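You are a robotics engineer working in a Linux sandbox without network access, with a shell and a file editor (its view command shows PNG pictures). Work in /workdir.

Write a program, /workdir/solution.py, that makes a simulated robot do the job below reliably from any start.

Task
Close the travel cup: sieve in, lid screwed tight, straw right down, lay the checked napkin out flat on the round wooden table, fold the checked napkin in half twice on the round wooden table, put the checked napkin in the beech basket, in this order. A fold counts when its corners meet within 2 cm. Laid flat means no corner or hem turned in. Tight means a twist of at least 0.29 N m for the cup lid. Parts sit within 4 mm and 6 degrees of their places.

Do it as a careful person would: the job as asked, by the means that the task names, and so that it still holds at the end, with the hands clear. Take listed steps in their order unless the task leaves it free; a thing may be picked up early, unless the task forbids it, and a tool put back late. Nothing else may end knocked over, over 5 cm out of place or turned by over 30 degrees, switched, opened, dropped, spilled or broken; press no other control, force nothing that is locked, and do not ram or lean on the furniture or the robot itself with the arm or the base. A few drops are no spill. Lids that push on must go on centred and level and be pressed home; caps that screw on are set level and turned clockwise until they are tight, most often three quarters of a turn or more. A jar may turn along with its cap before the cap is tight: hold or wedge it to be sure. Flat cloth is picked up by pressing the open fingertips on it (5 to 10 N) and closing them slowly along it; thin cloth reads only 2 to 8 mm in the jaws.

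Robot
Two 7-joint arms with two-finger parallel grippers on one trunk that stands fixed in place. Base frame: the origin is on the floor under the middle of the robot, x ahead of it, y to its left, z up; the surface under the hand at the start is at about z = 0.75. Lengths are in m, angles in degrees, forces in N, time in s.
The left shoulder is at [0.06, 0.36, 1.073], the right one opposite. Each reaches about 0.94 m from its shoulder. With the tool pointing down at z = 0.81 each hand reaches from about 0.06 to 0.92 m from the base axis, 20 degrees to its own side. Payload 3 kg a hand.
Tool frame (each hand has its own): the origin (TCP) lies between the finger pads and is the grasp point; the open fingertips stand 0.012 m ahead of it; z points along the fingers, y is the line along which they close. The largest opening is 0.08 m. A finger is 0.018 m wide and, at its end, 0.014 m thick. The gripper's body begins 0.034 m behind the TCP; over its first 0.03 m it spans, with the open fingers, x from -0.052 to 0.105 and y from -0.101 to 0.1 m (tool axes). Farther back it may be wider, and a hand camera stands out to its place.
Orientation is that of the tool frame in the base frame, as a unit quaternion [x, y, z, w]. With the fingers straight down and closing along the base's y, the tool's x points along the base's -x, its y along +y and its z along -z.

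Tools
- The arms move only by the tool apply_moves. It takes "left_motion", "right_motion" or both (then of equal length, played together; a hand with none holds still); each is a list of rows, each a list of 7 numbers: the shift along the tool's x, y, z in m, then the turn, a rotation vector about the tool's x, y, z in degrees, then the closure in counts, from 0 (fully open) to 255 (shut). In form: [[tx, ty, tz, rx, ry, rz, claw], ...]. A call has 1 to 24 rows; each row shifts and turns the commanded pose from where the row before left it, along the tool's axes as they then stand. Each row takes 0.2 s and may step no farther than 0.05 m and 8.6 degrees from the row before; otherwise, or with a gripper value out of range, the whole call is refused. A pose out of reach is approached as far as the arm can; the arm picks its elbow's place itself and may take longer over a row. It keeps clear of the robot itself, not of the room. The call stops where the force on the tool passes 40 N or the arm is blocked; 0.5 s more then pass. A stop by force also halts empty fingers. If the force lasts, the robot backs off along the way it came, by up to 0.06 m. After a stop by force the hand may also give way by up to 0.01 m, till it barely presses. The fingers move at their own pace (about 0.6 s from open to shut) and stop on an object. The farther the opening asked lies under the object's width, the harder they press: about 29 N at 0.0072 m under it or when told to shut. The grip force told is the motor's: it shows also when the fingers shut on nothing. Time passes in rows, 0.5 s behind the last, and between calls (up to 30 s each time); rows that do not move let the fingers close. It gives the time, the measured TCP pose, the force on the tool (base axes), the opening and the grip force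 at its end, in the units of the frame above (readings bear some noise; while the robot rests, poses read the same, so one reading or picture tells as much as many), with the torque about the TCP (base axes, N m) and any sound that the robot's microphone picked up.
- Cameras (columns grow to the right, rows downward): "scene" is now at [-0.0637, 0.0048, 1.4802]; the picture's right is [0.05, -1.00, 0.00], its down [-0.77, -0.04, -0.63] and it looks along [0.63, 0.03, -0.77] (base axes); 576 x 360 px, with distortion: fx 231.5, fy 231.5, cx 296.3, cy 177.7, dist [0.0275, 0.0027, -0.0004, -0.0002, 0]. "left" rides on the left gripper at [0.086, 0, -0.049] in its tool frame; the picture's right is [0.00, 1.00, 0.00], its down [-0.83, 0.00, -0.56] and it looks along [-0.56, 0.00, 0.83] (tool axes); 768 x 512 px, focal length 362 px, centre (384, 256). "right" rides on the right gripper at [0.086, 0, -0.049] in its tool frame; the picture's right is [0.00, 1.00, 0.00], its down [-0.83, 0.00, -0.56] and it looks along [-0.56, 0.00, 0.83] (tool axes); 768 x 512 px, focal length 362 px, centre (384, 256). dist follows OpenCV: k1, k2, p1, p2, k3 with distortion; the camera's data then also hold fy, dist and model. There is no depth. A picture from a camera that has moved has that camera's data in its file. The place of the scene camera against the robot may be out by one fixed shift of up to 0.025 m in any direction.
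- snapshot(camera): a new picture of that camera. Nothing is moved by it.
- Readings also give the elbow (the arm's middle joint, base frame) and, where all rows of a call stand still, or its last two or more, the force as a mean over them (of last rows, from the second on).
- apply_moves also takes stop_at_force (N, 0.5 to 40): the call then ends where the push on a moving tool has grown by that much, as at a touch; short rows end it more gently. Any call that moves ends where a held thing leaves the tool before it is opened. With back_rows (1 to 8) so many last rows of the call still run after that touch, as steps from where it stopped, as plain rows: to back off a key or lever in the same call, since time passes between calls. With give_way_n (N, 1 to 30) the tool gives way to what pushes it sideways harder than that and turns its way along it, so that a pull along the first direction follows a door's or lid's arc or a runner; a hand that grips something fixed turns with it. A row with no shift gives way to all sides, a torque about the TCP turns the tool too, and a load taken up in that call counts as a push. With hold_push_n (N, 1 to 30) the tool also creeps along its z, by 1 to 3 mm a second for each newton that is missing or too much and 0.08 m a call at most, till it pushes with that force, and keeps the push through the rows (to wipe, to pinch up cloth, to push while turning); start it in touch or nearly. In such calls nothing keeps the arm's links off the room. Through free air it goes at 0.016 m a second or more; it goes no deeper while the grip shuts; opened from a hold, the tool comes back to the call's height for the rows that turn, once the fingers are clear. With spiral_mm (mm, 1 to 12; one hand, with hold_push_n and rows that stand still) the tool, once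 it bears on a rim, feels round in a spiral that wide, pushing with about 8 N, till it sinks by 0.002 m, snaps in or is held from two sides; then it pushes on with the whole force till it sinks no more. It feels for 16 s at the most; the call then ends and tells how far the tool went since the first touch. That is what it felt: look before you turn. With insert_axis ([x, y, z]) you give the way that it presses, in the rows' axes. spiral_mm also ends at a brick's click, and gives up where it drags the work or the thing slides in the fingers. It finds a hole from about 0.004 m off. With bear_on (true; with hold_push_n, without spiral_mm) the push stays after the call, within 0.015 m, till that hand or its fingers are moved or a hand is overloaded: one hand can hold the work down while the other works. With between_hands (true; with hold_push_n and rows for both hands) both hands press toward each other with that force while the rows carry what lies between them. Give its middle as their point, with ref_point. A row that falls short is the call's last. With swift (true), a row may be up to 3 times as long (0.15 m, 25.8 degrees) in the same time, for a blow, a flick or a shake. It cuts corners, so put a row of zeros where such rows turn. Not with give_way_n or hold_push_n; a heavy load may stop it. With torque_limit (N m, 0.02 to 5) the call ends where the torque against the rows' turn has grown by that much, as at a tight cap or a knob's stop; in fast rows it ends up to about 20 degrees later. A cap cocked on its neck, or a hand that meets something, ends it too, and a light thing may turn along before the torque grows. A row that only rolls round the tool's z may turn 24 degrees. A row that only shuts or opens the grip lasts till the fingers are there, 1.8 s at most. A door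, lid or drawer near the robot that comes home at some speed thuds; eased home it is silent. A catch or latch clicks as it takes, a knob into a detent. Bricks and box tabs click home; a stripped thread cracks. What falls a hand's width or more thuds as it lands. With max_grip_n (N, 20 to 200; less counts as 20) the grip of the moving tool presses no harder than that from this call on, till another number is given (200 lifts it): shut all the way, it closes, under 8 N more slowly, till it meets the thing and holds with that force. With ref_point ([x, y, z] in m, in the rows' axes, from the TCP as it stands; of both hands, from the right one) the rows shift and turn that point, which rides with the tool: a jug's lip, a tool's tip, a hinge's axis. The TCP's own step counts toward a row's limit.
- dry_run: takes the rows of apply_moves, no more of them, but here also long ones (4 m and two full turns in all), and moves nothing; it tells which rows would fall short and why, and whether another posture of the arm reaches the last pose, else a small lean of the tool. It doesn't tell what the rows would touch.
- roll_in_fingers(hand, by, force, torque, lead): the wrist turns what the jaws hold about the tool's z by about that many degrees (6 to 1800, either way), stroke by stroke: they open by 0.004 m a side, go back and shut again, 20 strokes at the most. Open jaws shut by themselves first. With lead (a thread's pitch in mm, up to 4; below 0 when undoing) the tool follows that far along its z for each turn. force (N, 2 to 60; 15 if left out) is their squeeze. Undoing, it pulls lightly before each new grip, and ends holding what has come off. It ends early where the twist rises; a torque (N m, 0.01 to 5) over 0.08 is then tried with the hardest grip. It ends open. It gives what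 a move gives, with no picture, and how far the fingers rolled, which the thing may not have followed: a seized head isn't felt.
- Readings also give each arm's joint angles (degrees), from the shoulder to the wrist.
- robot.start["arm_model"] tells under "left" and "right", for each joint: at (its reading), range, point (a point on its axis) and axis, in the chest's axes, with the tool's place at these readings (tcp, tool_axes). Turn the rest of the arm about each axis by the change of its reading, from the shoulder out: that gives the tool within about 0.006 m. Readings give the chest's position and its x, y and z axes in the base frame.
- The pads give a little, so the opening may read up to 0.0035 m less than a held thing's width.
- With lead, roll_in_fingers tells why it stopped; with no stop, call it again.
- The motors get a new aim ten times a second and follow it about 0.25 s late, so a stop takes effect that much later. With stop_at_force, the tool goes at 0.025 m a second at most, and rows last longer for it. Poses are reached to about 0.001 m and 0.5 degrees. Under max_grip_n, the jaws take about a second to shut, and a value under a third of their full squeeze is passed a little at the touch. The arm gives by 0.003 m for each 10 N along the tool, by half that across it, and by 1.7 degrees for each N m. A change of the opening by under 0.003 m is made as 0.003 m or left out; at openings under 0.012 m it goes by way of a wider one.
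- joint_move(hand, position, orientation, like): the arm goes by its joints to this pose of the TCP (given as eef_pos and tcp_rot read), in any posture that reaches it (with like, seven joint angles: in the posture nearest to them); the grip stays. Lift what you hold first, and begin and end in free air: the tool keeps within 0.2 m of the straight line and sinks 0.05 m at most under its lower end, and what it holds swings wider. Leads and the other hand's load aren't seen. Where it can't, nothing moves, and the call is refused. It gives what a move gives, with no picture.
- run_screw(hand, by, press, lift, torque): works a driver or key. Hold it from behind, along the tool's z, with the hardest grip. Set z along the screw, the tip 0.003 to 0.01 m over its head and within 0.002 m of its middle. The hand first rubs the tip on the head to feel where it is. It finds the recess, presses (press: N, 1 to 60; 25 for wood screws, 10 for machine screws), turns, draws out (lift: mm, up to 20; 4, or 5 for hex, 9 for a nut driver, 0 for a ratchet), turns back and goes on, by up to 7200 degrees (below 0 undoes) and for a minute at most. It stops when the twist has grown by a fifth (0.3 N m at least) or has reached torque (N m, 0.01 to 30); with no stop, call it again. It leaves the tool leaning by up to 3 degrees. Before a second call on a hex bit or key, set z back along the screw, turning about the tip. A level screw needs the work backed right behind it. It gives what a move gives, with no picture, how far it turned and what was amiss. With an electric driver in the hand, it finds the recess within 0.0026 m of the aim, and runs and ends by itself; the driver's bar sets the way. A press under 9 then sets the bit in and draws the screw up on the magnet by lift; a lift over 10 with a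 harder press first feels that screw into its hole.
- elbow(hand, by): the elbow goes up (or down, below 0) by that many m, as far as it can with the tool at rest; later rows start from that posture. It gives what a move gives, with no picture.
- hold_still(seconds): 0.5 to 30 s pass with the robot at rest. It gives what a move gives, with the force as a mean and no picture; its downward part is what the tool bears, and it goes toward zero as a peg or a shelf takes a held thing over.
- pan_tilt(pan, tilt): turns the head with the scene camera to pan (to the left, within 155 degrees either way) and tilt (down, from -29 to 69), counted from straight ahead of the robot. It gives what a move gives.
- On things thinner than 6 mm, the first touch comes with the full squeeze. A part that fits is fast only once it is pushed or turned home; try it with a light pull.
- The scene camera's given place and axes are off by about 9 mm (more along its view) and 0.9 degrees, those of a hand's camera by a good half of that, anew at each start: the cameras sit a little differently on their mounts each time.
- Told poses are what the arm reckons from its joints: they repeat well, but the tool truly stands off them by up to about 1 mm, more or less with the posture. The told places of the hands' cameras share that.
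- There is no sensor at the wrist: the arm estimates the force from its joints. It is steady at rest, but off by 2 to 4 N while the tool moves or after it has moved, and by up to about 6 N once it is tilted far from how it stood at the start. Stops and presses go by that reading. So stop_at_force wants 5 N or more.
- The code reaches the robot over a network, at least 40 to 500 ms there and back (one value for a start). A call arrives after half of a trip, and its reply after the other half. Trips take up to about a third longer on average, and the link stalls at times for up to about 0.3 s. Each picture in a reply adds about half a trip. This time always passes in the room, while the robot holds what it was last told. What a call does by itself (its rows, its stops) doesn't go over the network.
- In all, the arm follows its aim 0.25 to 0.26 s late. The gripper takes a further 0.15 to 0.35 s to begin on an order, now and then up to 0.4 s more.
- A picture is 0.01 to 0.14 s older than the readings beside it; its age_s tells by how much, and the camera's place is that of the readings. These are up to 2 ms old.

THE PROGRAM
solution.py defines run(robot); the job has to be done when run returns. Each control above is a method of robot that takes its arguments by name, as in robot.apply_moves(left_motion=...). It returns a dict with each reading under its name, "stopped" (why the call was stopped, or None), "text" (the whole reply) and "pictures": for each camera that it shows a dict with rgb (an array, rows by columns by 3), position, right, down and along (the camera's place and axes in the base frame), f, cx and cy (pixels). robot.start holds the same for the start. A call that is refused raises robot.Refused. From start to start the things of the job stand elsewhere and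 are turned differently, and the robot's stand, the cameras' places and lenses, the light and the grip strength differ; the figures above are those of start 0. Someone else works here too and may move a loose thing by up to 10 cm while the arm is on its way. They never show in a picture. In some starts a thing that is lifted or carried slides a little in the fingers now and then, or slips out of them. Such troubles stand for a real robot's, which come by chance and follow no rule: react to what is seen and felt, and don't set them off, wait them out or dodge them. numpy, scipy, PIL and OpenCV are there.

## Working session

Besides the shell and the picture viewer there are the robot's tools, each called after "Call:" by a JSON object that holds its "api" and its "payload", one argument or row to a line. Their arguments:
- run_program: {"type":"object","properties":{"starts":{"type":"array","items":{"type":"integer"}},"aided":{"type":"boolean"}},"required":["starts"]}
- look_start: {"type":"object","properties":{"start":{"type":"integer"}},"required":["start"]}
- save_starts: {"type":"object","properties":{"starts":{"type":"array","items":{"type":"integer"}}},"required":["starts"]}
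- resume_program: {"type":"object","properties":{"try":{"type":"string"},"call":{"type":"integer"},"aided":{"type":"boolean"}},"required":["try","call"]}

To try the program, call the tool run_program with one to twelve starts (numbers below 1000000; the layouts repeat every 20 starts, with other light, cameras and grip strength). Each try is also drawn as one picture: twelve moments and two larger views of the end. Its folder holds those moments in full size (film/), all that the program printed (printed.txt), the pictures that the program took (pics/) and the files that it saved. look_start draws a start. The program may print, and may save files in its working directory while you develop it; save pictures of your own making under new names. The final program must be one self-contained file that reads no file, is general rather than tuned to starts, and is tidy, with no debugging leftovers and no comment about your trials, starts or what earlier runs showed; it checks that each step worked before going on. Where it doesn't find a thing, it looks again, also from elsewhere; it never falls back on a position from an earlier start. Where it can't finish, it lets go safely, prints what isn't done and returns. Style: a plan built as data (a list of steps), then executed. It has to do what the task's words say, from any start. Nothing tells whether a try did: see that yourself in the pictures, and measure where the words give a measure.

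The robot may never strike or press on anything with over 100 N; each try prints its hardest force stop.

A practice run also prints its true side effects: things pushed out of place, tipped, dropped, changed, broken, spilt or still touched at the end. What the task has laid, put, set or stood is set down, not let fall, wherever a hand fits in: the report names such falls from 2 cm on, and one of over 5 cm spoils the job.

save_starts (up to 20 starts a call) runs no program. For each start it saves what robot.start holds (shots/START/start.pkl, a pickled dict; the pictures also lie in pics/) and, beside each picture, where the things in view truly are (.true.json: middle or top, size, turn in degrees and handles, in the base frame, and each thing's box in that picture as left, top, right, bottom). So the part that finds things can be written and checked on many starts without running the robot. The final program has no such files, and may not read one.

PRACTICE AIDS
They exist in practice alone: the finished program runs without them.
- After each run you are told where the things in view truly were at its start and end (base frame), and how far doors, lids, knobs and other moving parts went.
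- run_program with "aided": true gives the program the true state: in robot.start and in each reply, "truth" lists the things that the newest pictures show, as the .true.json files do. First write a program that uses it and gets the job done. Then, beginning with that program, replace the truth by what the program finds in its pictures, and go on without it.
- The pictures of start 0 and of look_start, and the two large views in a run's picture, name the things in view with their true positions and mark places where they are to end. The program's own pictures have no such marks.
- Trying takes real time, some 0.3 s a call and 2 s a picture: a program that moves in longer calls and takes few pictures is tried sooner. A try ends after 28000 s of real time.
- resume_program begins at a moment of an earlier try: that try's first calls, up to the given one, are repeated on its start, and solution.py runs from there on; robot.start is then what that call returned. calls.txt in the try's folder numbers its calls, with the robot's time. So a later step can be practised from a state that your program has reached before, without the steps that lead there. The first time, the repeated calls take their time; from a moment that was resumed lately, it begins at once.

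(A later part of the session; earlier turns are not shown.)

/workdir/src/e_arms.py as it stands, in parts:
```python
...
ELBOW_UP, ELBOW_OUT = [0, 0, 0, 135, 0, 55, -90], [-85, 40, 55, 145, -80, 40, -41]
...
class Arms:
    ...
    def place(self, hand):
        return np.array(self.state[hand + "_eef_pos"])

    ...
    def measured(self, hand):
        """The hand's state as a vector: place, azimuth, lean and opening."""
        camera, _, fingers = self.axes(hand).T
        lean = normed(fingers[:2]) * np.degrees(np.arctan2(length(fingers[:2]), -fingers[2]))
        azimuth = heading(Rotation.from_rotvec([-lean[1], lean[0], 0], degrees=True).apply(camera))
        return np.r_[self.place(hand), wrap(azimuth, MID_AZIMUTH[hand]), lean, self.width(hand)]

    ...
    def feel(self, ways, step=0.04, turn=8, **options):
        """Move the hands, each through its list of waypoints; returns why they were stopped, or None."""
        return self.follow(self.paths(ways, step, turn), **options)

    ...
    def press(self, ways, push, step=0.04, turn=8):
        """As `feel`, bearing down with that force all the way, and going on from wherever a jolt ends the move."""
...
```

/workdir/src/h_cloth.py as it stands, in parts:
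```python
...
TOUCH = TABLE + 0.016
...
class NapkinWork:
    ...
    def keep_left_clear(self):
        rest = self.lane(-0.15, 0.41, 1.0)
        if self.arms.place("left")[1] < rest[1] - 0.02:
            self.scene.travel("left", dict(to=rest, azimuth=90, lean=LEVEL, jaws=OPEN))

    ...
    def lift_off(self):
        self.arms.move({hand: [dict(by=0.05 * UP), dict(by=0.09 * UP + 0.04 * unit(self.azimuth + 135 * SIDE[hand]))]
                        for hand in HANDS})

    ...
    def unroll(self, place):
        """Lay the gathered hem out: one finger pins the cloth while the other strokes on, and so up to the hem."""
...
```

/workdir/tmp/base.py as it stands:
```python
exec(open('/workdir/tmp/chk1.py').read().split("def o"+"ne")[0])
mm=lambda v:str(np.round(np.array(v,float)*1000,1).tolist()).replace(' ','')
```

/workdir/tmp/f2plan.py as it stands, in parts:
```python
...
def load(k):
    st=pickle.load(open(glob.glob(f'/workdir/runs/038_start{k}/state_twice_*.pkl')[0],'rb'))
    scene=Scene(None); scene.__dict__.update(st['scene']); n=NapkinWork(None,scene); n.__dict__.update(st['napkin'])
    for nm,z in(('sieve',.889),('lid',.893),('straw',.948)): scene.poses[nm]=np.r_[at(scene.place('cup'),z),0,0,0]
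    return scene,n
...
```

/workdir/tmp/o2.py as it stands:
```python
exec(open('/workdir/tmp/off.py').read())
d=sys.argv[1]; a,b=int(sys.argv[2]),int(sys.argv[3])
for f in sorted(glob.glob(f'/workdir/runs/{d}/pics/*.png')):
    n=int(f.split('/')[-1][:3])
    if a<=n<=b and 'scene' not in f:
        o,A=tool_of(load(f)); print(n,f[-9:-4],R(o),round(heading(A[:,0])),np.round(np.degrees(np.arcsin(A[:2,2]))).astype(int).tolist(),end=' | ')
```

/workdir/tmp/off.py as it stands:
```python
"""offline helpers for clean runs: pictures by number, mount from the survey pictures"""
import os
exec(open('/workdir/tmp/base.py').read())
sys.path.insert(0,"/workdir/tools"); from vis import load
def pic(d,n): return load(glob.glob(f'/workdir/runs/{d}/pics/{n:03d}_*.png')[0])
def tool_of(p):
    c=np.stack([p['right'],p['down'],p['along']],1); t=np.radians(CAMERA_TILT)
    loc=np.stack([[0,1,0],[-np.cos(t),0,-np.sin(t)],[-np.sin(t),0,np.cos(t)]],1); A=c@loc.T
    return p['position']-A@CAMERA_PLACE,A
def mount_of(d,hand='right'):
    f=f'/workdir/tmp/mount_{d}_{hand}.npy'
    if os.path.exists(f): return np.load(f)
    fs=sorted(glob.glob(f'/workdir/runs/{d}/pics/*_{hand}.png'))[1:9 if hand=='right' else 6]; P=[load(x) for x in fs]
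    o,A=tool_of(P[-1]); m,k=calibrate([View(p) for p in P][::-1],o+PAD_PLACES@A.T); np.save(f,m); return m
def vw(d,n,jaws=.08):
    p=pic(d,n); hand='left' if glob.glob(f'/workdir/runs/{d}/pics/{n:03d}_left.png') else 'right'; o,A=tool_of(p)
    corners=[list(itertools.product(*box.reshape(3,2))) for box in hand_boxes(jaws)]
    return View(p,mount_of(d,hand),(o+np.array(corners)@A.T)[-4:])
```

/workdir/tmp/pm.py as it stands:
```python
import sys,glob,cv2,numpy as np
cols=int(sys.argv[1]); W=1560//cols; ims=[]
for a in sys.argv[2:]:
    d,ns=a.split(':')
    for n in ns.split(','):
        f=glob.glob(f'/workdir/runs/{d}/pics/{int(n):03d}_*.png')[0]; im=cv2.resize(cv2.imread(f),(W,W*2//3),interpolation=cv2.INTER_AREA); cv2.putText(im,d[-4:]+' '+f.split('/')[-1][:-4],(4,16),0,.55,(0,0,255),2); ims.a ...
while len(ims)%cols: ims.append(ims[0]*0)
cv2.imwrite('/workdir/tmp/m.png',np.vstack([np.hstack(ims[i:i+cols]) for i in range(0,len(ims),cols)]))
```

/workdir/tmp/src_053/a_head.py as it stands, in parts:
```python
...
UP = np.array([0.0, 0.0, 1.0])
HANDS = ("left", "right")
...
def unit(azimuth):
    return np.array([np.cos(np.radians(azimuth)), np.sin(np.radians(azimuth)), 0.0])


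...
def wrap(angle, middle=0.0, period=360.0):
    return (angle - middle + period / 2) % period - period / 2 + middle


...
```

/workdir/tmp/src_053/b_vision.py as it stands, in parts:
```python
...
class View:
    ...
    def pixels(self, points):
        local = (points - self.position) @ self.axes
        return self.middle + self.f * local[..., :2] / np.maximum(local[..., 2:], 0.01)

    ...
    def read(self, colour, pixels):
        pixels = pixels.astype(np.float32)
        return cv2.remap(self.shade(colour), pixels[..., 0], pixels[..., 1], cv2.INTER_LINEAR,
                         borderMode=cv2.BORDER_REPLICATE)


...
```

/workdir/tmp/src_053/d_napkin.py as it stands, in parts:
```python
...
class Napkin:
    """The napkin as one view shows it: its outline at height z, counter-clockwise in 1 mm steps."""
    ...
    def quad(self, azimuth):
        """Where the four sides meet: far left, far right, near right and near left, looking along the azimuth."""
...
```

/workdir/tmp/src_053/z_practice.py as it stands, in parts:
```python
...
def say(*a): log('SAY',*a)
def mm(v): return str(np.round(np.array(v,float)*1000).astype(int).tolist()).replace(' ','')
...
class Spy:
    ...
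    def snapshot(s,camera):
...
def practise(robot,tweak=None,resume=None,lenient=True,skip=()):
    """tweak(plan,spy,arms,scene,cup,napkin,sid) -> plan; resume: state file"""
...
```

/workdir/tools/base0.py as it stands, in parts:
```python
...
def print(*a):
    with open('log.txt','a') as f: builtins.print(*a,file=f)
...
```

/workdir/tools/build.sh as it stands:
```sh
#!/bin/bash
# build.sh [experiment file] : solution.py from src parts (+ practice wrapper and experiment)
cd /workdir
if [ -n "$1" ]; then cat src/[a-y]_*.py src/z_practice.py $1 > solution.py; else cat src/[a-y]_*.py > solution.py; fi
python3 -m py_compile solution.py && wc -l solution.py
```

```bash
cd /workdir; cp solution.py tmp/sol_054.py; cp -r src tmp/src_054; for s in 2009 2018 2014; do echo; echo $s; python3 tmp/o2.py 054_start$s 195 400; done; cat src/d_napkin.py
```

```text
2009
197 right [658, -318, 1091] 180 [-24, 1] | 204 right [658, -317, 1091] 180 [-24, 0] | 212 right [657, -319, 1089] 180 [-24, 0] | 228 right [556, -324, 1021] 180 [-24, 0] | 230 right [570, -322, 1020] 180 [-24, 0] | 232 right [570, -322, 1020] 180 [-24, 0] | 242 right [657, -318, 1091] 180 [-24, 0] | 253 _left [381, -236, 778] 94 [-6, -6] | 254 right [389, -374, 778] -87 [-6, 3] | 257 right [556, -373, 801] -87 [4, 1] | 260 right [586, -369, 767] -87 [4, 0] | 291 right [641, -309, 1031] -180 [-24, 0] | 293 right [643, -308, 1031] -180 [-24, 0] | 295 right [643, -308, 1031] -180 [-24, 0] | 297 right [683, -582, 1069] 180 [-24, 0] | 300 right [642, -308, 1032] 180 [-24, 0] | 321 right [688, -600, 1030] 180 [-24, 0] | 323 right [687, -601, 1030] 180 [-24, 0] | 325 right [687, -601, 1030] 180 [-24, 0] | 
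2018
195 right [566, -460, 973] -131 [-13, -15] | 213 right [660, -317, 1090] 180 [-24, 0] | 221 right [658, -315, 1091] 179 [-24, 0] | 229 right [658, -318, 1090] 179 [-24, 0] | 245 right [555, -326, 1021] 180 [-24, 0] | 247 right [572, -326, 1021] 180 [-24, 0] | 249 right [572, -326, 1021] 180 [-24, 0] | 259 right [658, -316, 1091] 180 [-24, 0] | 270 _left [378, -228, 777] 93 [-5, -6] | 271 right [385, -363, 779] -88 [-6, 3] | 273 right [552, -364, 802] -88 [4, 1] | 276 right [584, -361, 766] -89 [4, 0] | 308 right [636, -303, 1030] 180 [-24, 0] | 310 right [642, -306, 1031] 180 [-24, 0] | 312 right [642, -306, 1031] 180 [-24, 0] | 314 right [684, -579, 1069] 180 [-24, 0] | 316 right [643, -307, 1030] 180 [-24, 0] | 338 right [691, -600, 1030] 180 [-24, 0] | 340 right [694, -600, 1030] 180 [-24, 0] | 342 right [694, -600, 1030] 180 [-24, 0] | 
2014
195 _left [472, -116, 936] 120 [80, -10] | 196 right [610, -140, 1098] -90 [0, 0] | 198 _left [473, -116, 936] 122 [80, -10] | 199 right [611, -139, 1097] -90 [0, 0] | 201 right [611, -139, 1060] -90 [0, 0] | 206 right [611, -139, 989] -90 [0, 0] | 211 right [606, -365, 1091] -180 [-24, 0] | 218 right [606, -366, 1090] -180 [-24, 0] | 227 right [518, -515, 973] -130 [-12, -15] | 245 right [604, -364, 1091] -180 [-24, 0] | 253 right [606, -366, 1092] -180 [-24, 0] | 260 right [605, -366, 1091] -180 [-24, 0] | 276 right [503, -373, 1021] -180 [-24, 0] | 278 right [519, -371, 1021] -180 [-24, 0] | 280 right [519, -371, 1021] -180 [-24, 0] | 290 right [605, -366, 1090] -180 [-24, 0] | 301 _left [330, -282, 778] 91 [-6, -6] | 302 right [332, -420, 778] -89 [-6, 3] | 304 right [500, -420, 801] -88 [4, 1] | 308 right [529, -418, 768] -89 [4, 0] | 339 right [583, -360, 1031] -180 [-24, 0] | 342 right [661, -278, 1021] -180 [-24, 0]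 | 344 right [660, -278, 1021] -180 [-24, 0] | 347 right [660, -278, 1021] -180 [-24, 0] | 
# ---------------------------------------------------------------- the napkin

NAPKIN = 0.33
CHECK = NAPKIN / 10
STRIPE = 0.0112

Corner = namedtuple("Corner", "tip inward white_hems doubt")
# A place on the outline, the way out there, and how far the top layer ends short of it.
Hem = namedtuple("Hem", "place outward short")


def band(inside, white_hem):
    """Whether the checks are green this far inside a hem of that kind."""
    return inside % CHECK > STRIPE if white_hem else inside % CHECK < CHECK - STRIPE


def seam(view, point, along, across, from_white, others=()):
    """How far along from a point the pattern starts anew, as at a white hem or as at a green one.

    The stripes are read over two checks' length round the point, on a band that runs across from it.
    """
    s, t = np.meshgrid(np.arange(-1, 1, 0.02) * CHECK, np.arange(0.003, 0.029, 0.001))
    pixels = view.pixels(point + s[..., None] * along + t[..., None] * across)
    tone = np.ma.masked_array(view.read(green, pixels), ~view.shows(pixels, others))
    pallor = (tone.mean(1, keepdims=True) - tone).filled(0)
    stripe = np.angle(np.sum(pallor * np.exp(2j * np.pi * s / CHECK))) / (2 * np.pi) * CHECK
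    return wrap(stripe + (-0.5 if from_white else 0.5) * STRIPE, 0, CHECK)


class Napkin:
    """The napkin as one view shows it: its outline at height z, counter-clockwise in 1 mm steps."""

    def __init__(self, view, near, others=(), z=TABLE + 0.001, colour=pale):
        self.view, self.z, self.others = view, z, list(others)
        ground = grid(at(near, z), 0.35, 0.001)
        pixels = view.pixels(ground)
        free = view.shows(pixels, self.others).astype(np.uint8)
        checks = cv2.morphologyEx(free & (view.read(green, pixels) > 0.035), cv2.MORPH_OPEN, np.ones((3, 3)))
        if checks.sum() < 500:
            raise Failed("the napkin is not in view")
        away, tone = cv2.distanceTransform(1 - checks, cv2.DIST_L2, 5), view.read(colour, pixels)
        wood = np.median(tone[(free > 0) & (away > 18) & (away < 40)])
        cloth = ndimage.binary_fill_holes((free > 0) & (away < 17) & (tone > wood + 0.035))
        labels, count = ndimage.label(cv2.morphologyEx(cloth.astype(np.uint8), cv2.MORPH_OPEN, np.ones((2, 2))))
        worth = checks / (0.02 + length((ground - near)[..., :2])) ** 2
        cloth = labels == 1 + np.argmax(ndimage.sum(worth, labels, range(1, count + 1)))
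        rim = max(cv2.findContours(cloth.astype(np.uint8), cv2.RETR_EXTERNAL, cv2.CHAIN_APPROX_NONE)[0], key=len)
        rim = ndimage.gaussian_filter1d(ground[rim[:, 0, 1], rim[:, 0, 0]], 1.0, axis=0, mode="wrap")
        run = np.r_[0, np.cumsum(length(np.diff(rim, axis=0)))]
        self.outline = np.stack([np.interp(np.arange(0, run[-1], 0.001), run, column) for column in rim.T], 1)
        self.normals = np.cross(normed(np.roll(self.outline, -6, 0) - np.roll(self.outline, 6, 0)), UP)
        self.area, self.middle = cloth.sum() * 1e-6, ground[cloth].mean(0)
        self.whole = view.shows(view.pixels(self.middle + 1.03 * (self.outline - self.middle))).all()
        self.green_level = 0.45 * np.median(view.read(green, pixels)[cloth & (checks > 0)])
        labels, count = ndimage.label(ndimage.binary_erosion(cloth & self.is_green(ground), iterations=2))
        sizes = np.bincount(labels.ravel())[1:]
        self.checks = int(np.sum((sizes > 130) & (sizes < 650)))

    def is_green(self, points):
        return self.view.read(green, self.view.pixels(points)) > self.green_level

    def meeting(self, index, first, last):
        """Where the hems on both sides of a point of the outline would meet, and the ways they run from there.

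        They are judged between `first` and `last` mm from the point.
        """
        hems = [self.outline[(index + way * np.arange(first, last)) % len(self.outline)] for way in (1, -1)]
        ways = [np.linalg.svd(hem - hem.mean(0))[2][0] for hem in hems]
        ways = [way * np.sign(way @ (hem.mean(0) - self.outline[index])) for way, hem in zip(ways, hems)]
        back = np.linalg.lstsq(np.stack([ways[0], -ways[1]], 1), hems[1].mean(0) - hems[0].mean(0), rcond=None)[0]
        return hems[0].mean(0) + back[0] * ways[0], ways

    def bluntness(self, corner):
        """How much of a corner's tip is missing from the outline."""
        index = length(self.outline - corner).argmin()
        tips = [self.meeting(index, *stretch)[0] for stretch in ((20, 55), (25, 80))]
        return max(((tip - self.outline) @ normed(tip - self.middle)).min() for tip in tips)

    def corners(self):
        """The napkin's own corners that lie open: square, sharp, and with the checks running along their hems."""
        outline, found = self.outline, []
        ahead, behind = np.roll(outline, -15, 0) - outline, np.roll(outline, 15, 0) - outline
        angles = (heading(behind.T) - heading(ahead.T)) % 360
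        for i in np.nonzero((angles == ndimage.minimum_filter1d(angles, 31, mode="wrap")) & (angles < 130))[0]:
            tip, ways = self.meeting(i, 4, 26)
            s, t = np.meshgrid(*[np.arange(0.003, 0.029, 0.001)] * 2)
            seen = self.is_green(tip + s[..., None] * ways[0] + t[..., None] * ways[1])
            wrong, white = min((np.mean(seen != (band(s, a) & band(t, b))), a + b) for a in (0, 1) for b in (0, 1))
            doubt = wrong + abs(ways[0] @ ways[1] - 0.08) / 2 + 30 * length(outline - tip).min()
            found.append(Corner(tip, heading(ways[0] + ways[1]), white, doubt))
        return sorted(found, key=lambda corner: corner.doubt)

    def has_white_hem(self, outward):
        """Whether the hem that faces this way is the white one, rather than the hem opposite."""
        this, opposite = (self.is_green(self.outline[self.normals @ way > 0.9] - 0.005 * way).mean()
                          for way in (outward, -outward))
        return this < opposite

    def top_corner(self, tip, inward, white_hems):
        """The corner of the top layer near a corner of the outline, and how well the checks there bear it out.

        `inward` holds the azimuths that lead in from the layer's two hems, `white_hems` the kinds of these.
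        """
        s, t = np.meshgrid(np.arange(-0.004, 0.125, 0.001), np.arange(-0.008, 0.09, 0.001), indexing="ij")
        u, v = s[:70, :70] - s.min(), t[:70, :70] - t.min()
        fade = np.exp(-np.hypot(u, v) / 0.04)
        checks = np.float32(((band(u, white_hems[0]) & band(v, white_hems[1])) - 0.5) * fade / fade.sum())
        best = (-np.inf, None, 0.0)
        for skews in itertools.product((-6, 0, 6), repeat=2):
            points = tip + s[..., None] * unit(inward[0] + skews[0]) + t[..., None] * unit(inward[1] + skews[1])
            agree = 0.5 + 2 * cv2.matchTemplate(np.float32(self.is_green(points) - 0.5), checks, cv2.TM_CCORR)
            worth = agree - 3.5 * s[:len(agree), :1]
            cell = np.unravel_index(worth.argmax(), worth.shape)
            best = max(best, (worth[cell], points[cell], agree[cell]), key=lambda found: found[0])
        return best[1:]

    def hems(self, tip, inward, white_hems):
        """How the layers meet at the two hems next to a corner of the outline."""
        top, support = self.top_corner(tip, inward, white_hems)
        if support < 0.7:
            raise Failed("the top layer's corner is not to be seen")
        ways = [unit(azimuth) for azimuth in inward]
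        places = [self.edge(top + 0.02 * way + 0.016 * other, -way) for way, other in (ways, ways[::-1])]
        return [Hem(place, -way, (top - place) @ way) for place, way in zip(places, ways)]

    def edge(self, point, outward, band=0.008):
        """The outline's farthest place from `point` in a direction."""
        offsets = self.outline - point
        near = (np.abs(offsets @ np.cross(UP, outward)) < band) & (offsets @ outward > 0)
        if not near.any():
            raise Failed("the napkin does not lie where it should")
        return at(point + np.percentile(offsets[near] @ outward, 75) * outward, self.z)

    def tip(self, near, outward, within=0.04):
        """The outline's outermost point near a place."""
        offsets = length((self.outline - near)[:, :2])
        index = np.where(offsets < within, self.outline @ outward, -np.inf).argmax()
        around = self.view.pixels(self.outline[index] + circles((0.004, 0.0), count=8))
        if offsets[index] > within - 0.003 or not self.view.shows(around).all():
            raise Failed("the napkin's corner is not to be seen")
        return self.outline[index]

    def quad(self, azimuth):
        """Where the four sides meet: far left, far right, near right and near left, looking along the azimuth."""
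        box = cv2.minAreaRect((self.outline[:, :2] * 1000).astype(np.float32))
        forward, lines = wrap(box[2], azimuth, 90), []
        for side in range(4):
            outward, along = unit(forward + 90 - 90 * side), unit(forward - 90 * side)
            out, run = self.outline @ outward, self.outline @ along
            keep = (self.normals @ outward > 0.85) & (out > out.max() - 0.04)
            if keep.sum() < 40:
                raise Failed("the napkin has no straight sides")
            slope, offset = np.polyfit(run[keep], out[keep], 1)
            lines.append(np.r_[(outward - slope * along)[:2], offset])
        pairs = np.array([[lines[side], lines[(side + 1) % 4]] for side in range(4)])
        return np.array([at(np.linalg.solve(pair[:, :2], pair[:, 2]), self.z) for pair in pairs])
```

```bash
cd /workdir; python3 tmp/pm.py 3 054_start2009:257,260,291,321 054_start2018:273,276,308,338 054_start2014:280,290,304,308,339,342,302
```

```text
(no output)
```

View /workdir/tmp/m.png

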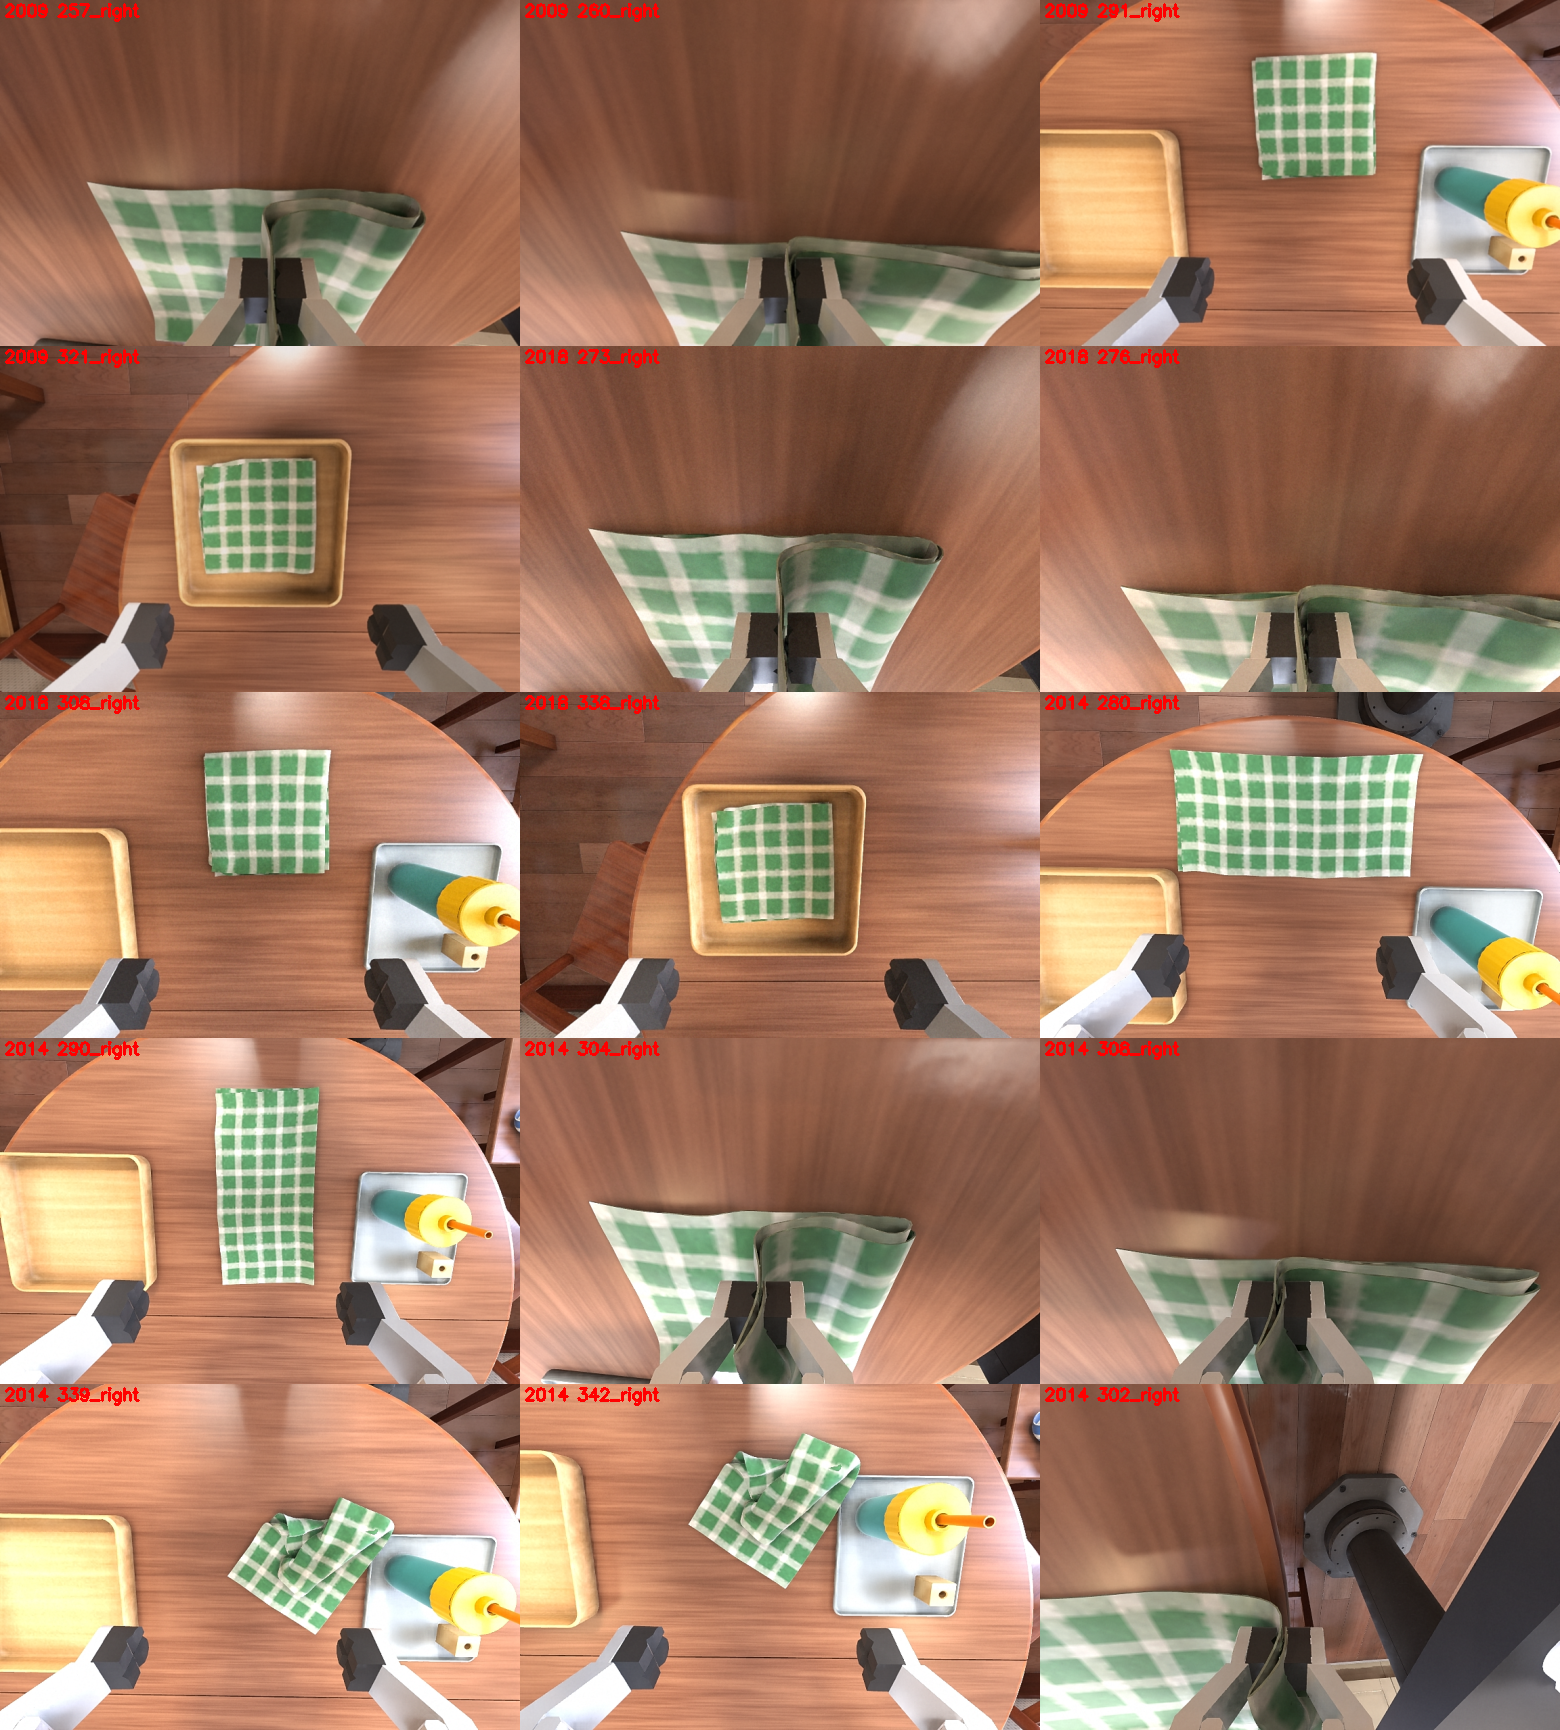

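```bash
cd /workdir; cat > tmp/o3.py <<'E'
exec(open('/workdir/tmp/off.py').read())
rows=[]
def top(v,c,r=.035,z=.752,px=260):
    s=np.linspace(r,-r,px); X,Y=np.meshgrid(s,s,indexing='ij'); P=np.stack([c[0]+X,c[1]+Y,X*0+z],-1); q=v.pixels(P).astype(np.float32)
    return cv2.remap(v.rgb[...,::-1].copy(),q[...,0],q[...,1],cv2.INTER_CUBIC)
for d,fl,st,tu,pk,bk in (('054_start2009',212,232,242,295,325),('054_start2018',229,249,259,312,342),('054_start2019',None,None,None,None,None)):
    if fl is None: continue
    ims=[]
    v=vw(d,fl); q=Napkin(v,np.array([.65,-.32,.75])).quad(0); ims+=[top(v,c) for c in q]
    v=vw(d,st); q=Napkin(v,np.array([.53,-.32,.75])).quad(0); ims+=[top(v,c) for c in q[:2]]
    v=vw(d,tu); q=Napkin(v,np.array([.6,-.32,.75])).quad(0); ims+=[top(v,c) for c in q]
    v=vw(d,pk); q=Napkin(v,np.array([.6,-.32,.75])).quad(0); ims+=[top(v,q[1])]
    v=vw(d,bk); ims+=[top(v,np.array([.63,-.68]),z=.758)]
    rows+=[np.hstack(ims[:6]),np.hstack(ims[6:])]
cv2.imwrite('/workdir/tmp/m.png',np.vstack(rows))
E
python3 tmp/o3.py; for s in 2009 2018; do python3 - <<E
import re
L=[l.split() for l in open('/workdir/runs/054_start$s/calls.txt') if l[0].isdigit()]
print([(l[0],l[3][:4]) for l in L if l[3]!='apply_moves'][-22:])
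E
done
```

```text
[('164', 'snap'), ('171', 'snap'), ('178', 'snap'), ('192', 'snap'), ('194', 'snap'), ('196', 'snap'), ('205', 'snap'), ('207', 'join'), ('215', 'snap'), ('216', 'snap'), ('218', 'snap'), ('221', 'snap'), ('248', 'join'), ('250', 'snap'), ('252', 'snap'), ('254', 'snap'), ('256', 'snap'), ('258', 'snap'), ('266', 'join'), ('278', 'snap'), ('280', 'snap'), ('282', 'snap')]
[('179', 'snap'), ('186', 'snap'), ('193', 'snap'), ('207', 'snap'), ('209', 'snap'), ('211', 'snap'), ('220', 'snap'), ('222', 'join'), ('230', 'snap'), ('231', 'snap'), ('233', 'snap'), ('236', 'snap'), ('263', 'join'), ('265', 'snap'), ('267', 'snap'), ('269', 'snap'), ('271', 'snap'), ('273', 'snap'), ('281', 'join'), ('293', 'snap'), ('295', 'snap'), ('297', 'snap')]
```

View /workdir/tmp/m.png

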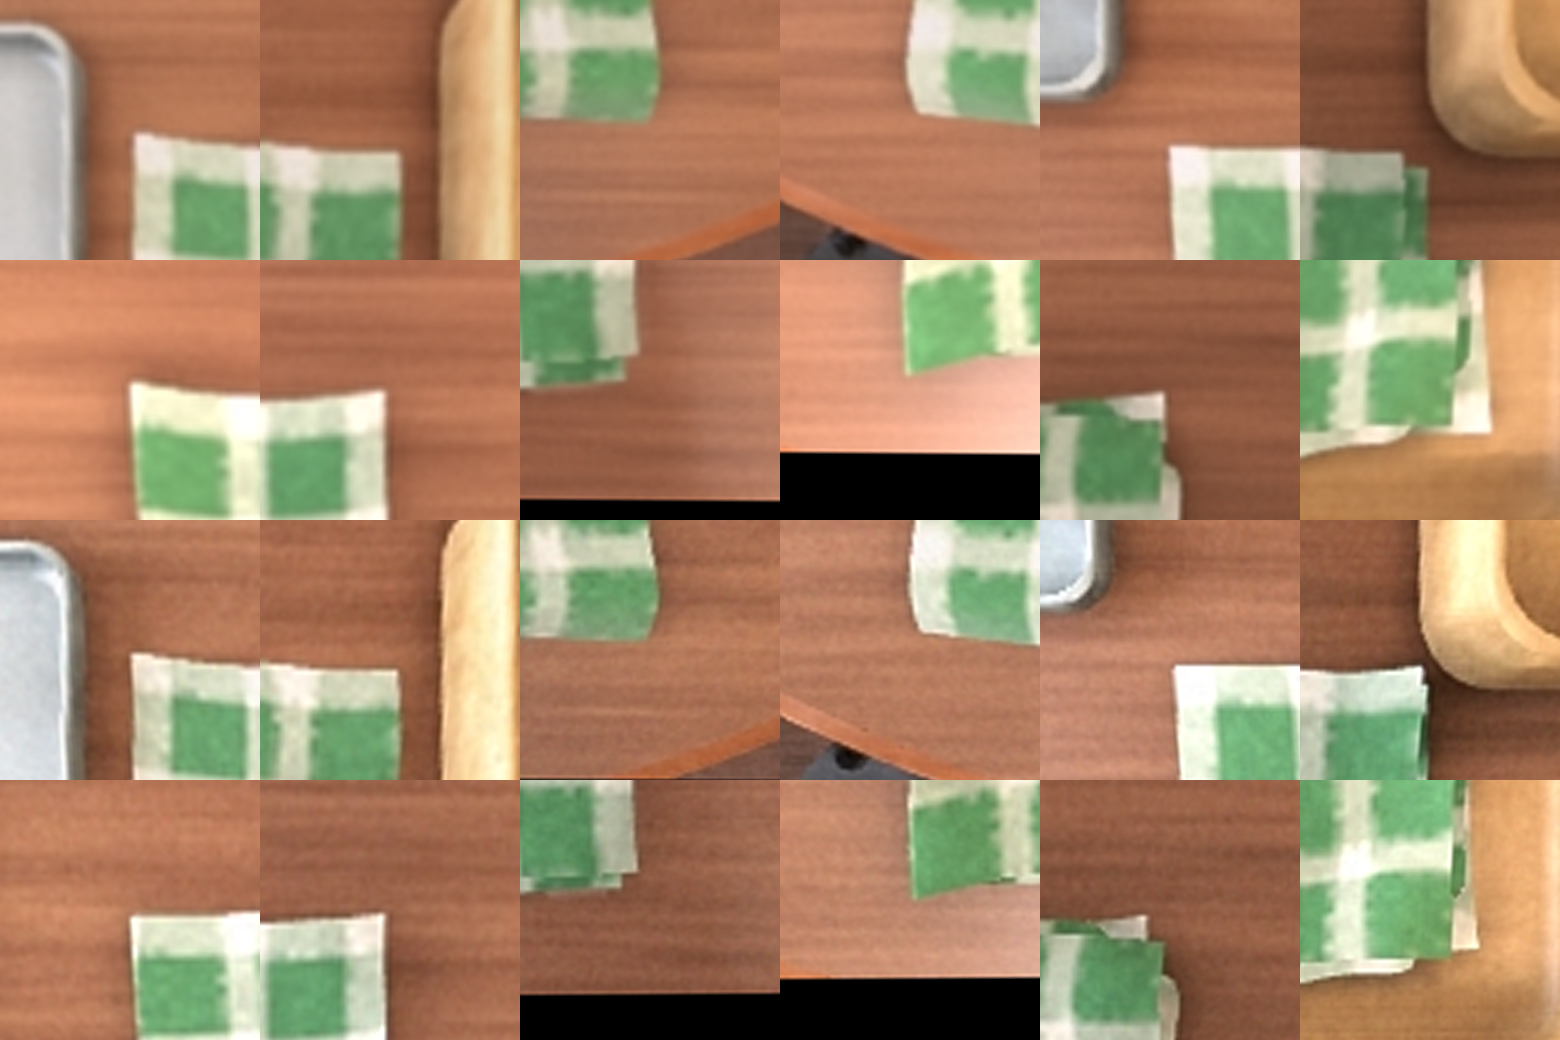

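```bash
cd /workdir; for d in runs/04[6-9]_* runs/050_*; do [ -f $d/log.txt ] || continue; a=$(grep "SAY F2" $d/log.txt | tail -1 | cut -d' ' -f3,4); b=$(grep "SAY IN" $d/log.txt | tail -1 | cut -d' ' -f3,4); f=$(grep "SAY F1" $d/log.txt | tail -1 | cut -d' ' -f3); g=$(grep "SAY flap" $d/log.txt | tail -1 | cut -d' ' -f3,5); [ -n "$a" ] && echo "${d:5:3}_${d##*start} F1$f fl$g F2 $a IN $b" | sed -E 's/,-?[0-9]+\]/]/3g'; done | cut -c1-170
```

```text
047_301 F1[[-11,-11],[-6,-8]] fl[50] 6.0 F2 13 [8,-8],[5,-5],[0,-5] IN 13 [-2,-4],[1,2],[-1,6]
047_302 F1[[-7,-5],[-7,-9]] fl[66] 0.5 F2 8 [3,-7],[4,-6],[-1,-5] IN 8 [-3,-1],[-1,0],[-2,7]
047_303 F1[[-9,-6],[-3,-7]] fl[50] 0.6 F2 10 [2,-8],[4,-3],[-1,-4] IN 16 [-6,-1],[1,3],[1,8]
047_304 F1[[-7,-4],[-3,-8]] fl[67] -1.1 F2 7 [2,-6],[0,-7],[-3,-6] IN 9 [-4,-1],[-5,4],[-4,8]
047_307 F1[[-8,-4],[-8,-2]] fl[51] 3.7 F2 11 [3,-6],[6,2],[-2,3] IN 17 [-4,-3],[6,-3],[9,4]
047_308 F1[[-8,-5],[-2,-5]] fl[67] -0.1 F2 9 [3,-6],[3,-8],[-1,-7] IN 9 [-2,-2],[-1,2],[-1,6]
047_310 F1[[-64,-23],[0,-5]] fl[63] 0.2 F2 215 [-98,-191],[-86,-195],[-88,-188] IN 215 [-98,-191],[-86,-195],[-88,-188]
047_312 F1[[-7,-8],[-4,-6]] fl[66] 0.6 F2 12 [6,-5],[7,-10],[7,-2] IN 7 [-3,-5],[-6,-4],[0,0]
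047_315 F1[[-4,-7],[-4,-10]] fl[65] -0.3 F2 8 [4,-2],[5,-6],[3,-3] IN 5 [-1,-1],[-1,-1],[2,2]
047_317 F1[[-7,-7],[-5,-8]] fl[67] 0.3 F2 8 [5,-6],[2,-8],[0,-5] IN 10 [-2,-2],[-2,4],[1,7]
050_400 F1[[-9,-15],[-6,-9]] fl[61] 2.4 F2 19 [10,-5],[19,0],[16,1] IN 13 [0,-5],[6,-12],[8,-7]
050_401 F1[[-7,-6],[-4,-9]] fl[67] -0.2 F2 11 [4,-5],[2,-11],[-1,-8] IN 9 [0,-3],[-4,1],[0,6]
050_405 F1[[-3,-5],[-5,-9]] fl[50] 3.1 F2 10 [4,-2],[3,5],[-1,4] IN 
050_406 F1[[-8,-5],[-4,-9]] fl[66] -0.6 F2 9 [4,-8],[2,-8],[-1,-6] IN 12 [-2,-2],[-4,4],[1,9]
050_409 F1[[-6,-7],[-5,-7]] fl[64] -0.3 F2 31 [4,-3],[30,3],[27,10] IN 
050_410 F1[[-5,-6],[-8,-9]] fl[67] 0.1 F2 8 [5,-3],[3,-6],[-2,-4] IN 11 [0,-2],[-1,2],[-1,6]
050_411 F1[[-9,-3],[-4,-5]] fl[65] 0.2 F2 12 [3,-7],[4,-11],[-1,-8] IN 8 [-1,-1],[-1,0],[2,6]
050_414 F1[[-4,-7],[-4,-10]] fl[65] 0.5 F2 7 [4,-3],[6,-4],[0,-4] IN 6 [-2,-2],[-2,-1],[-2,3]
050_415 F1[[-4,-5],[-4,-10]] fl[66] -0.7 F2 5 [3,-2],[2,-5],[0,-3] IN 6 [0,-2],[-1,-1],[2,3]
050_416 F1[[-8,-7],[-4,-9]] fl[67] -2.8 F2 13 [4,-8],[2,-13],[0,-11] IN 9 [-2,0],[-6,3],[-3,8]
050_425 F1[[-4,-4],[-2,-9]] fl[67] -0.4 F2 5 [1,-2],[1,-1],[-3,0] IN 11 [0,1],[3,5],[5,9]
```

```bash
cd /workdir; for s in 2009 2014; do echo; awk '$1>=208 && $1<=275 {printf "%s %s %s|", $1,$2,substr($4,1,2)}' runs/054_start$s/calls.txt; done; echo; ls runs/050_start409/*.pkl runs/050_start414/*.pkl | grep twice; cat tools/L.sh tools/says.sh; cat tmp/base.py | head -20; python3 tmp/pm.py 2 054_start2014:301,302,304,308
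```

```text
208 407.9 ap|209 411.1 ap|210 412.5 ap|211 414.0 ap|212 418.2 ap|213 419.4 ap|214 421.8 ap|215 421.9 sn|216 422.1 sn|217 426.2 ap|218 426.4 sn|219 428.6 ap|220 430.0 ap|221 430.1 sn|222 432.1 ap|223 434.0 ap|224 435.7 ap|225 438.4 ap|226 440.5 ap|227 441.9 ap|228 444.1 ap|229 449.5 ap|230 451.9 ap|231 452.8 ap|232 453.9 ap|233 455.5 ap|234 456.9 ap|235 458.3 ap|236 463.7 ap|237 466.1 ap|238 467.0 ap|239 468.0 ap|240 469.8 ap|241 471.2 ap|242 472.7 ap|243 478.1 ap|244 480.5 ap|245 481.5 ap|246 482.5 ap|247 484.8 ap|248 489.4 jo|249 493.8 ap|250 493.9 sn|251 495.8 ap|252 495.9 sn|253 497.8 ap|254 498.0 sn|255 501.0 ap|256 501.1 sn|257 504.3 ap|258 504.4 sn|259 507.7 ap|260 509.1 ap|261 510.5 ap|262 516.0 ap|263 517.6 ap|264 518.6 ap|265 520.2 ap|266 523.2 jo|267 525.0 ap|268 527.3 ap|269 529.8 ap|270 533.0 ap|271 534.2 ap|272 538.0 ap|273 543.4 ap|274 548.8 ap|275 549.6 ap|
208 364.5 ap|209 364.6 sn|210 367.2 ap|211 368.6 ap|212 370.0 ap|213 371.5 ap|214 372.5 ap|215 375.3 ap|216 375.4 sn|217 378.2 ap|218 379.7 ap|219 381.1 ap|220 382.3 ap|221 383.3 ap|222 386.3 ap|223 386.4 sn|224 394.0 ap|225 397.2 ap|226 398.7 ap|227 400.1 ap|228 406.2 ap|229 407.9 ap|230 410.9 ap|231 412.1 ap|232 417.2 ap|233 419.4 ap|234 421.0 ap|235 423.4 ap|236 427.9 ap|237 428.0 sn|238 429.8 ap|239 429.9 sn|240 431.7 ap|241 431.8 sn|242 442.1 ap|243 443.5 ap|244 444.9 ap|245 446.4 ap|246 451.8 ap|247 453.2 ap|248 454.2 ap|249 458.7 ap|250 458.8 sn|251 463.2 ap|252 468.9 jo|253 470.9 ap|254 474.1 ap|255 475.5 ap|256 476.9 ap|257 481.2 ap|258 482.9 ap|259 487.5 ap|260 487.6 sn|261 487.8 sn|262 491.9 ap|263 492.0 sn|264 494.2 ap|265 495.7 ap|266 495.8 sn|267 498.3 ap|268 500.1 ap|269 501.9 ap|270 504.5 ap|271 506.6 ap|272 508.0 ap|273 509.4 ap|274 514.9 ap|275 517.8 ap|
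runs/050_start409/state_twice_186.pkl
runs/050_start414/state_twice_197.pkl
#!/bin/bash
# L.sh RUN start from to [width] [q]
grep -v '^  ' /workdir/runs/$1_start$2/log.txt | sed 's/<_run_code.*main//; s/<_run_code[<_a-z]*//' | awk -v a=$3 -v b=$4 '/^#/{n=substr($1,2)+0} n>=a&&n<=b' | if [ -n "$6" ]; then cat; else sed 's/ q\[[-0-9,]*\]//g'; fi | cut -c1-${5:-200}
#!/bin/bash
for d in /workdir/runs/$1_start*; do echo "== ${d##*start}: $(grep -h '^SAY\|^HEMS\|^SIDES' $d/log.txt | sed 's/^SAY //; s/^SIDES /S/; s/^HEMS \(\[[^]]*\]\).*/h\1/' | tail -n +2 | tr '\n' ' ' | cut -c1-${2:-900})"; done
exec(open('/workdir/tmp/chk1.py').read().split("def o"+"ne")[0])
mm=lambda v:str(np.round(np.array(v,float)*1000,1).tolist()).replace(' ','')
```

View /workdir/tmp/m.png

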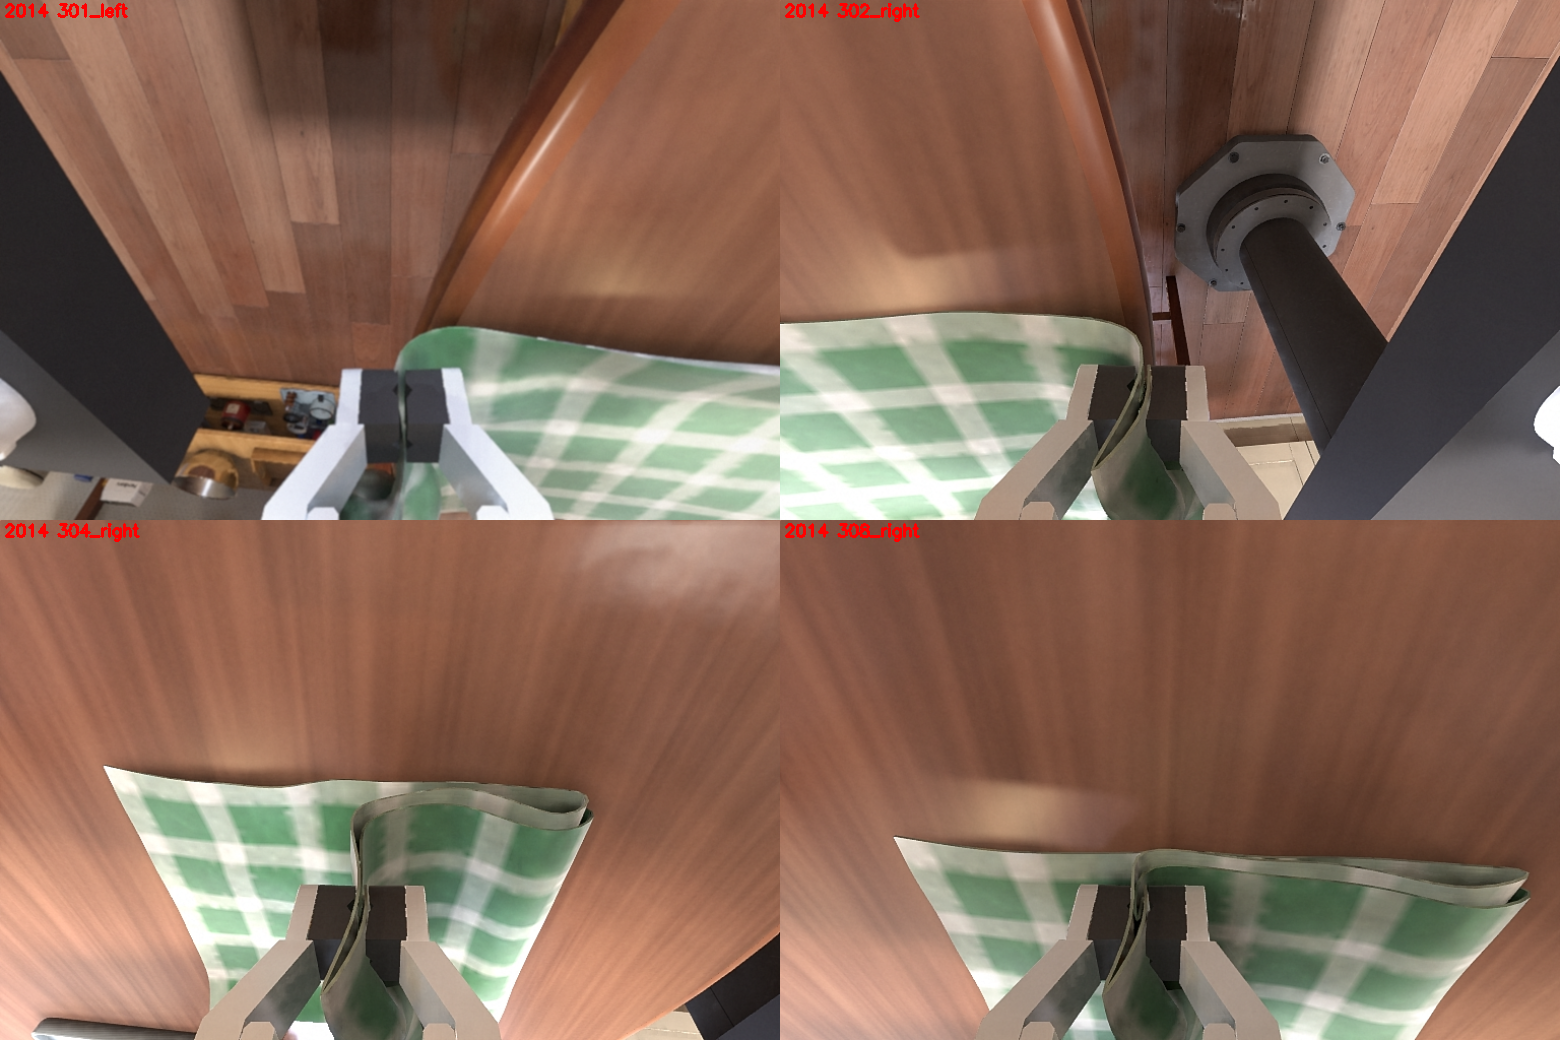

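```bash
cd /workdir; python3 - <<'E'
exec(open('/workdir/tmp/off.py').read())
for d in ('054_start2009','054_start2014'):
    for h in ('left','right'): print(mount_of(d,h).round(4))
E
cat > tmp/x55.py <<'E'

def setup(spy,arms,scene,n,sid):
    d='054_start2009' if sid==9 else '054_start2014'
    for h in HANDS:
        scene.mounts[h]=np.load(f'/workdir/tmp/mount_{d}_{h}.npy')
        arms.aim[h]=arms.measured(h); arms.aim[h][6]=0; arms.aim[h][2]-=.0018
    scene.watch=lambda *a:None
    spy.cup=False; n.elbow=ELBOW_OUT; n.fold_azimuth=wrap(arms.aim['right'][3]+90)
    spy.snapshot('right'); n.loose_corner=spy.T[0]+spy.O; n.loose_corner[2]=.753
    tell(spy,'pinned')
def tell(spy,tag):
    T=spy.T; say(tag,mm(T[3]),mm(T[:3]-T[3]),spy.things['napkin']['top_z'])
def tweak(plan,spy,arms,scene,cup,n,sid):
    def shot(tag,hands=('right',)):
        for h in hands: spy.snapshot(h)
        tell(spy,tag)
    def do():
        setup(spy,arms,scene,n,sid); forward=unit(n.fold_azimuth)
        grips = {hand: arms.place(hand) for hand in HANDS}
        opening = [dict(jaws=0.04, by=0.019 * forward + 0.001 * UP, rows=4, spare=0.006), dict(rows=2)]
        arms.press({hand: opening for hand in HANDS}, 6); shot('open')
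        arms.feel({hand: [dict(z=TOUCH + 0.009, rows=2), dict(z=TOUCH + 0.06)] for hand in HANDS}, step=0.015); shot('risen',('left','right'))
        n.lift_off(); shot('off',('left','right'))
        if spy.things['napkin']['top_z']>.83: return
        n.keep_left_clear()
        for share in (0.5, 0.96, 0):
            n.unroll((1 - share) * grips["right"] + share * grips["left"]); shot(f'stroke{share}')
    return [s._replace(do=do,check=lambda:True) for s in plan if 'twice' in s.name]
def run(robot):
    k='409/state_twice_186' if robot.start['right_eef_pos'][0]>.56 else '414/state_twice_197'
    practise(robot,tweak,resume=f'/workdir/runs/050_start{k}.pkl',lenient=True)
E
tools/build.sh tmp/x55.py
```

```text
[ 0.0047  0.0005 -0.0069  0.0087 -0.0099 -0.0015]
[-0.0039 -0.0012  0.0001 -0.0048 -0.007  -0.004 ]
[-0.003   0.002  -0.0038 -0.0093  0.0016  0.0058]
[ 0.0063  0.0043 -0.0027 -0.0011  0.0034 -0.0103]
2151 solution.py
```

Call:
{"api": "resume_program", "payload": {
  "try": "054_start2009",
  "call": 220,
  "aided": true
}}

```text
start 2009: the program ran to its end; ended at 484 s after 34 calls; force stops 0; side effects: none; picture: runs/055_start2009/film.png
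truly, at the start (base frame, m): travel cup middle [0.661, -0.091, 0.814], turned -90.0 degrees; pip sieve middle [0.758, -0.093, 0.773], turned -90.0 degrees; drinking straw middle [0.761, -0.006, 0.849], turned -90.0 degrees; cup lid middle [0.661, -0.004, 0.774], turned -90.0 degrees; checked napkin middle [0.598, -0.329, 0.767], its own corners [[0.7, -0.27, 0.752], [0.692, -0.36, 0.751], [0.613, -0.484, 0.751], [0.507, -0.289, 0.752]], 32% lying open; round wooden table top [0.883, -0.331, 0.75], turned -90.0 degrees; beech basket inside top [0.701, -0.606, 0.755], turned -90.0 degrees; cup tray middle [0.706, -0.051, 0.772], turned -90.0 degrees
truly, at the end (base frame, m): travel cup middle [0.662, -0.092, 0.814], turned -90.0 degrees; drinking straw middle [0.662, -0.092, 0.853], turned -90.0 degrees; cup lid middle [0.662, -0.092, 0.883], turned 1.0 degrees; checked napkin middle [0.579, -0.297, 0.752], its own corners [[0.663, -0.374, 0.751], [0.643, -0.359, 0.753], [0.655, -0.374, 0.753], [0.659, -0.366, 0.751]], 27% lying open; round wooden table top [0.883, -0.331, 0.75], turned -90.0 degrees; beech basket inside top [0.701, -0.606, 0.755], turned -90.0 degrees; beech basket middle [0.701, -0.606, 0.77], turned -90.0 degrees; cup tray middle [0.706, -0.051, 0.772], turned -90.0 degrees
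```

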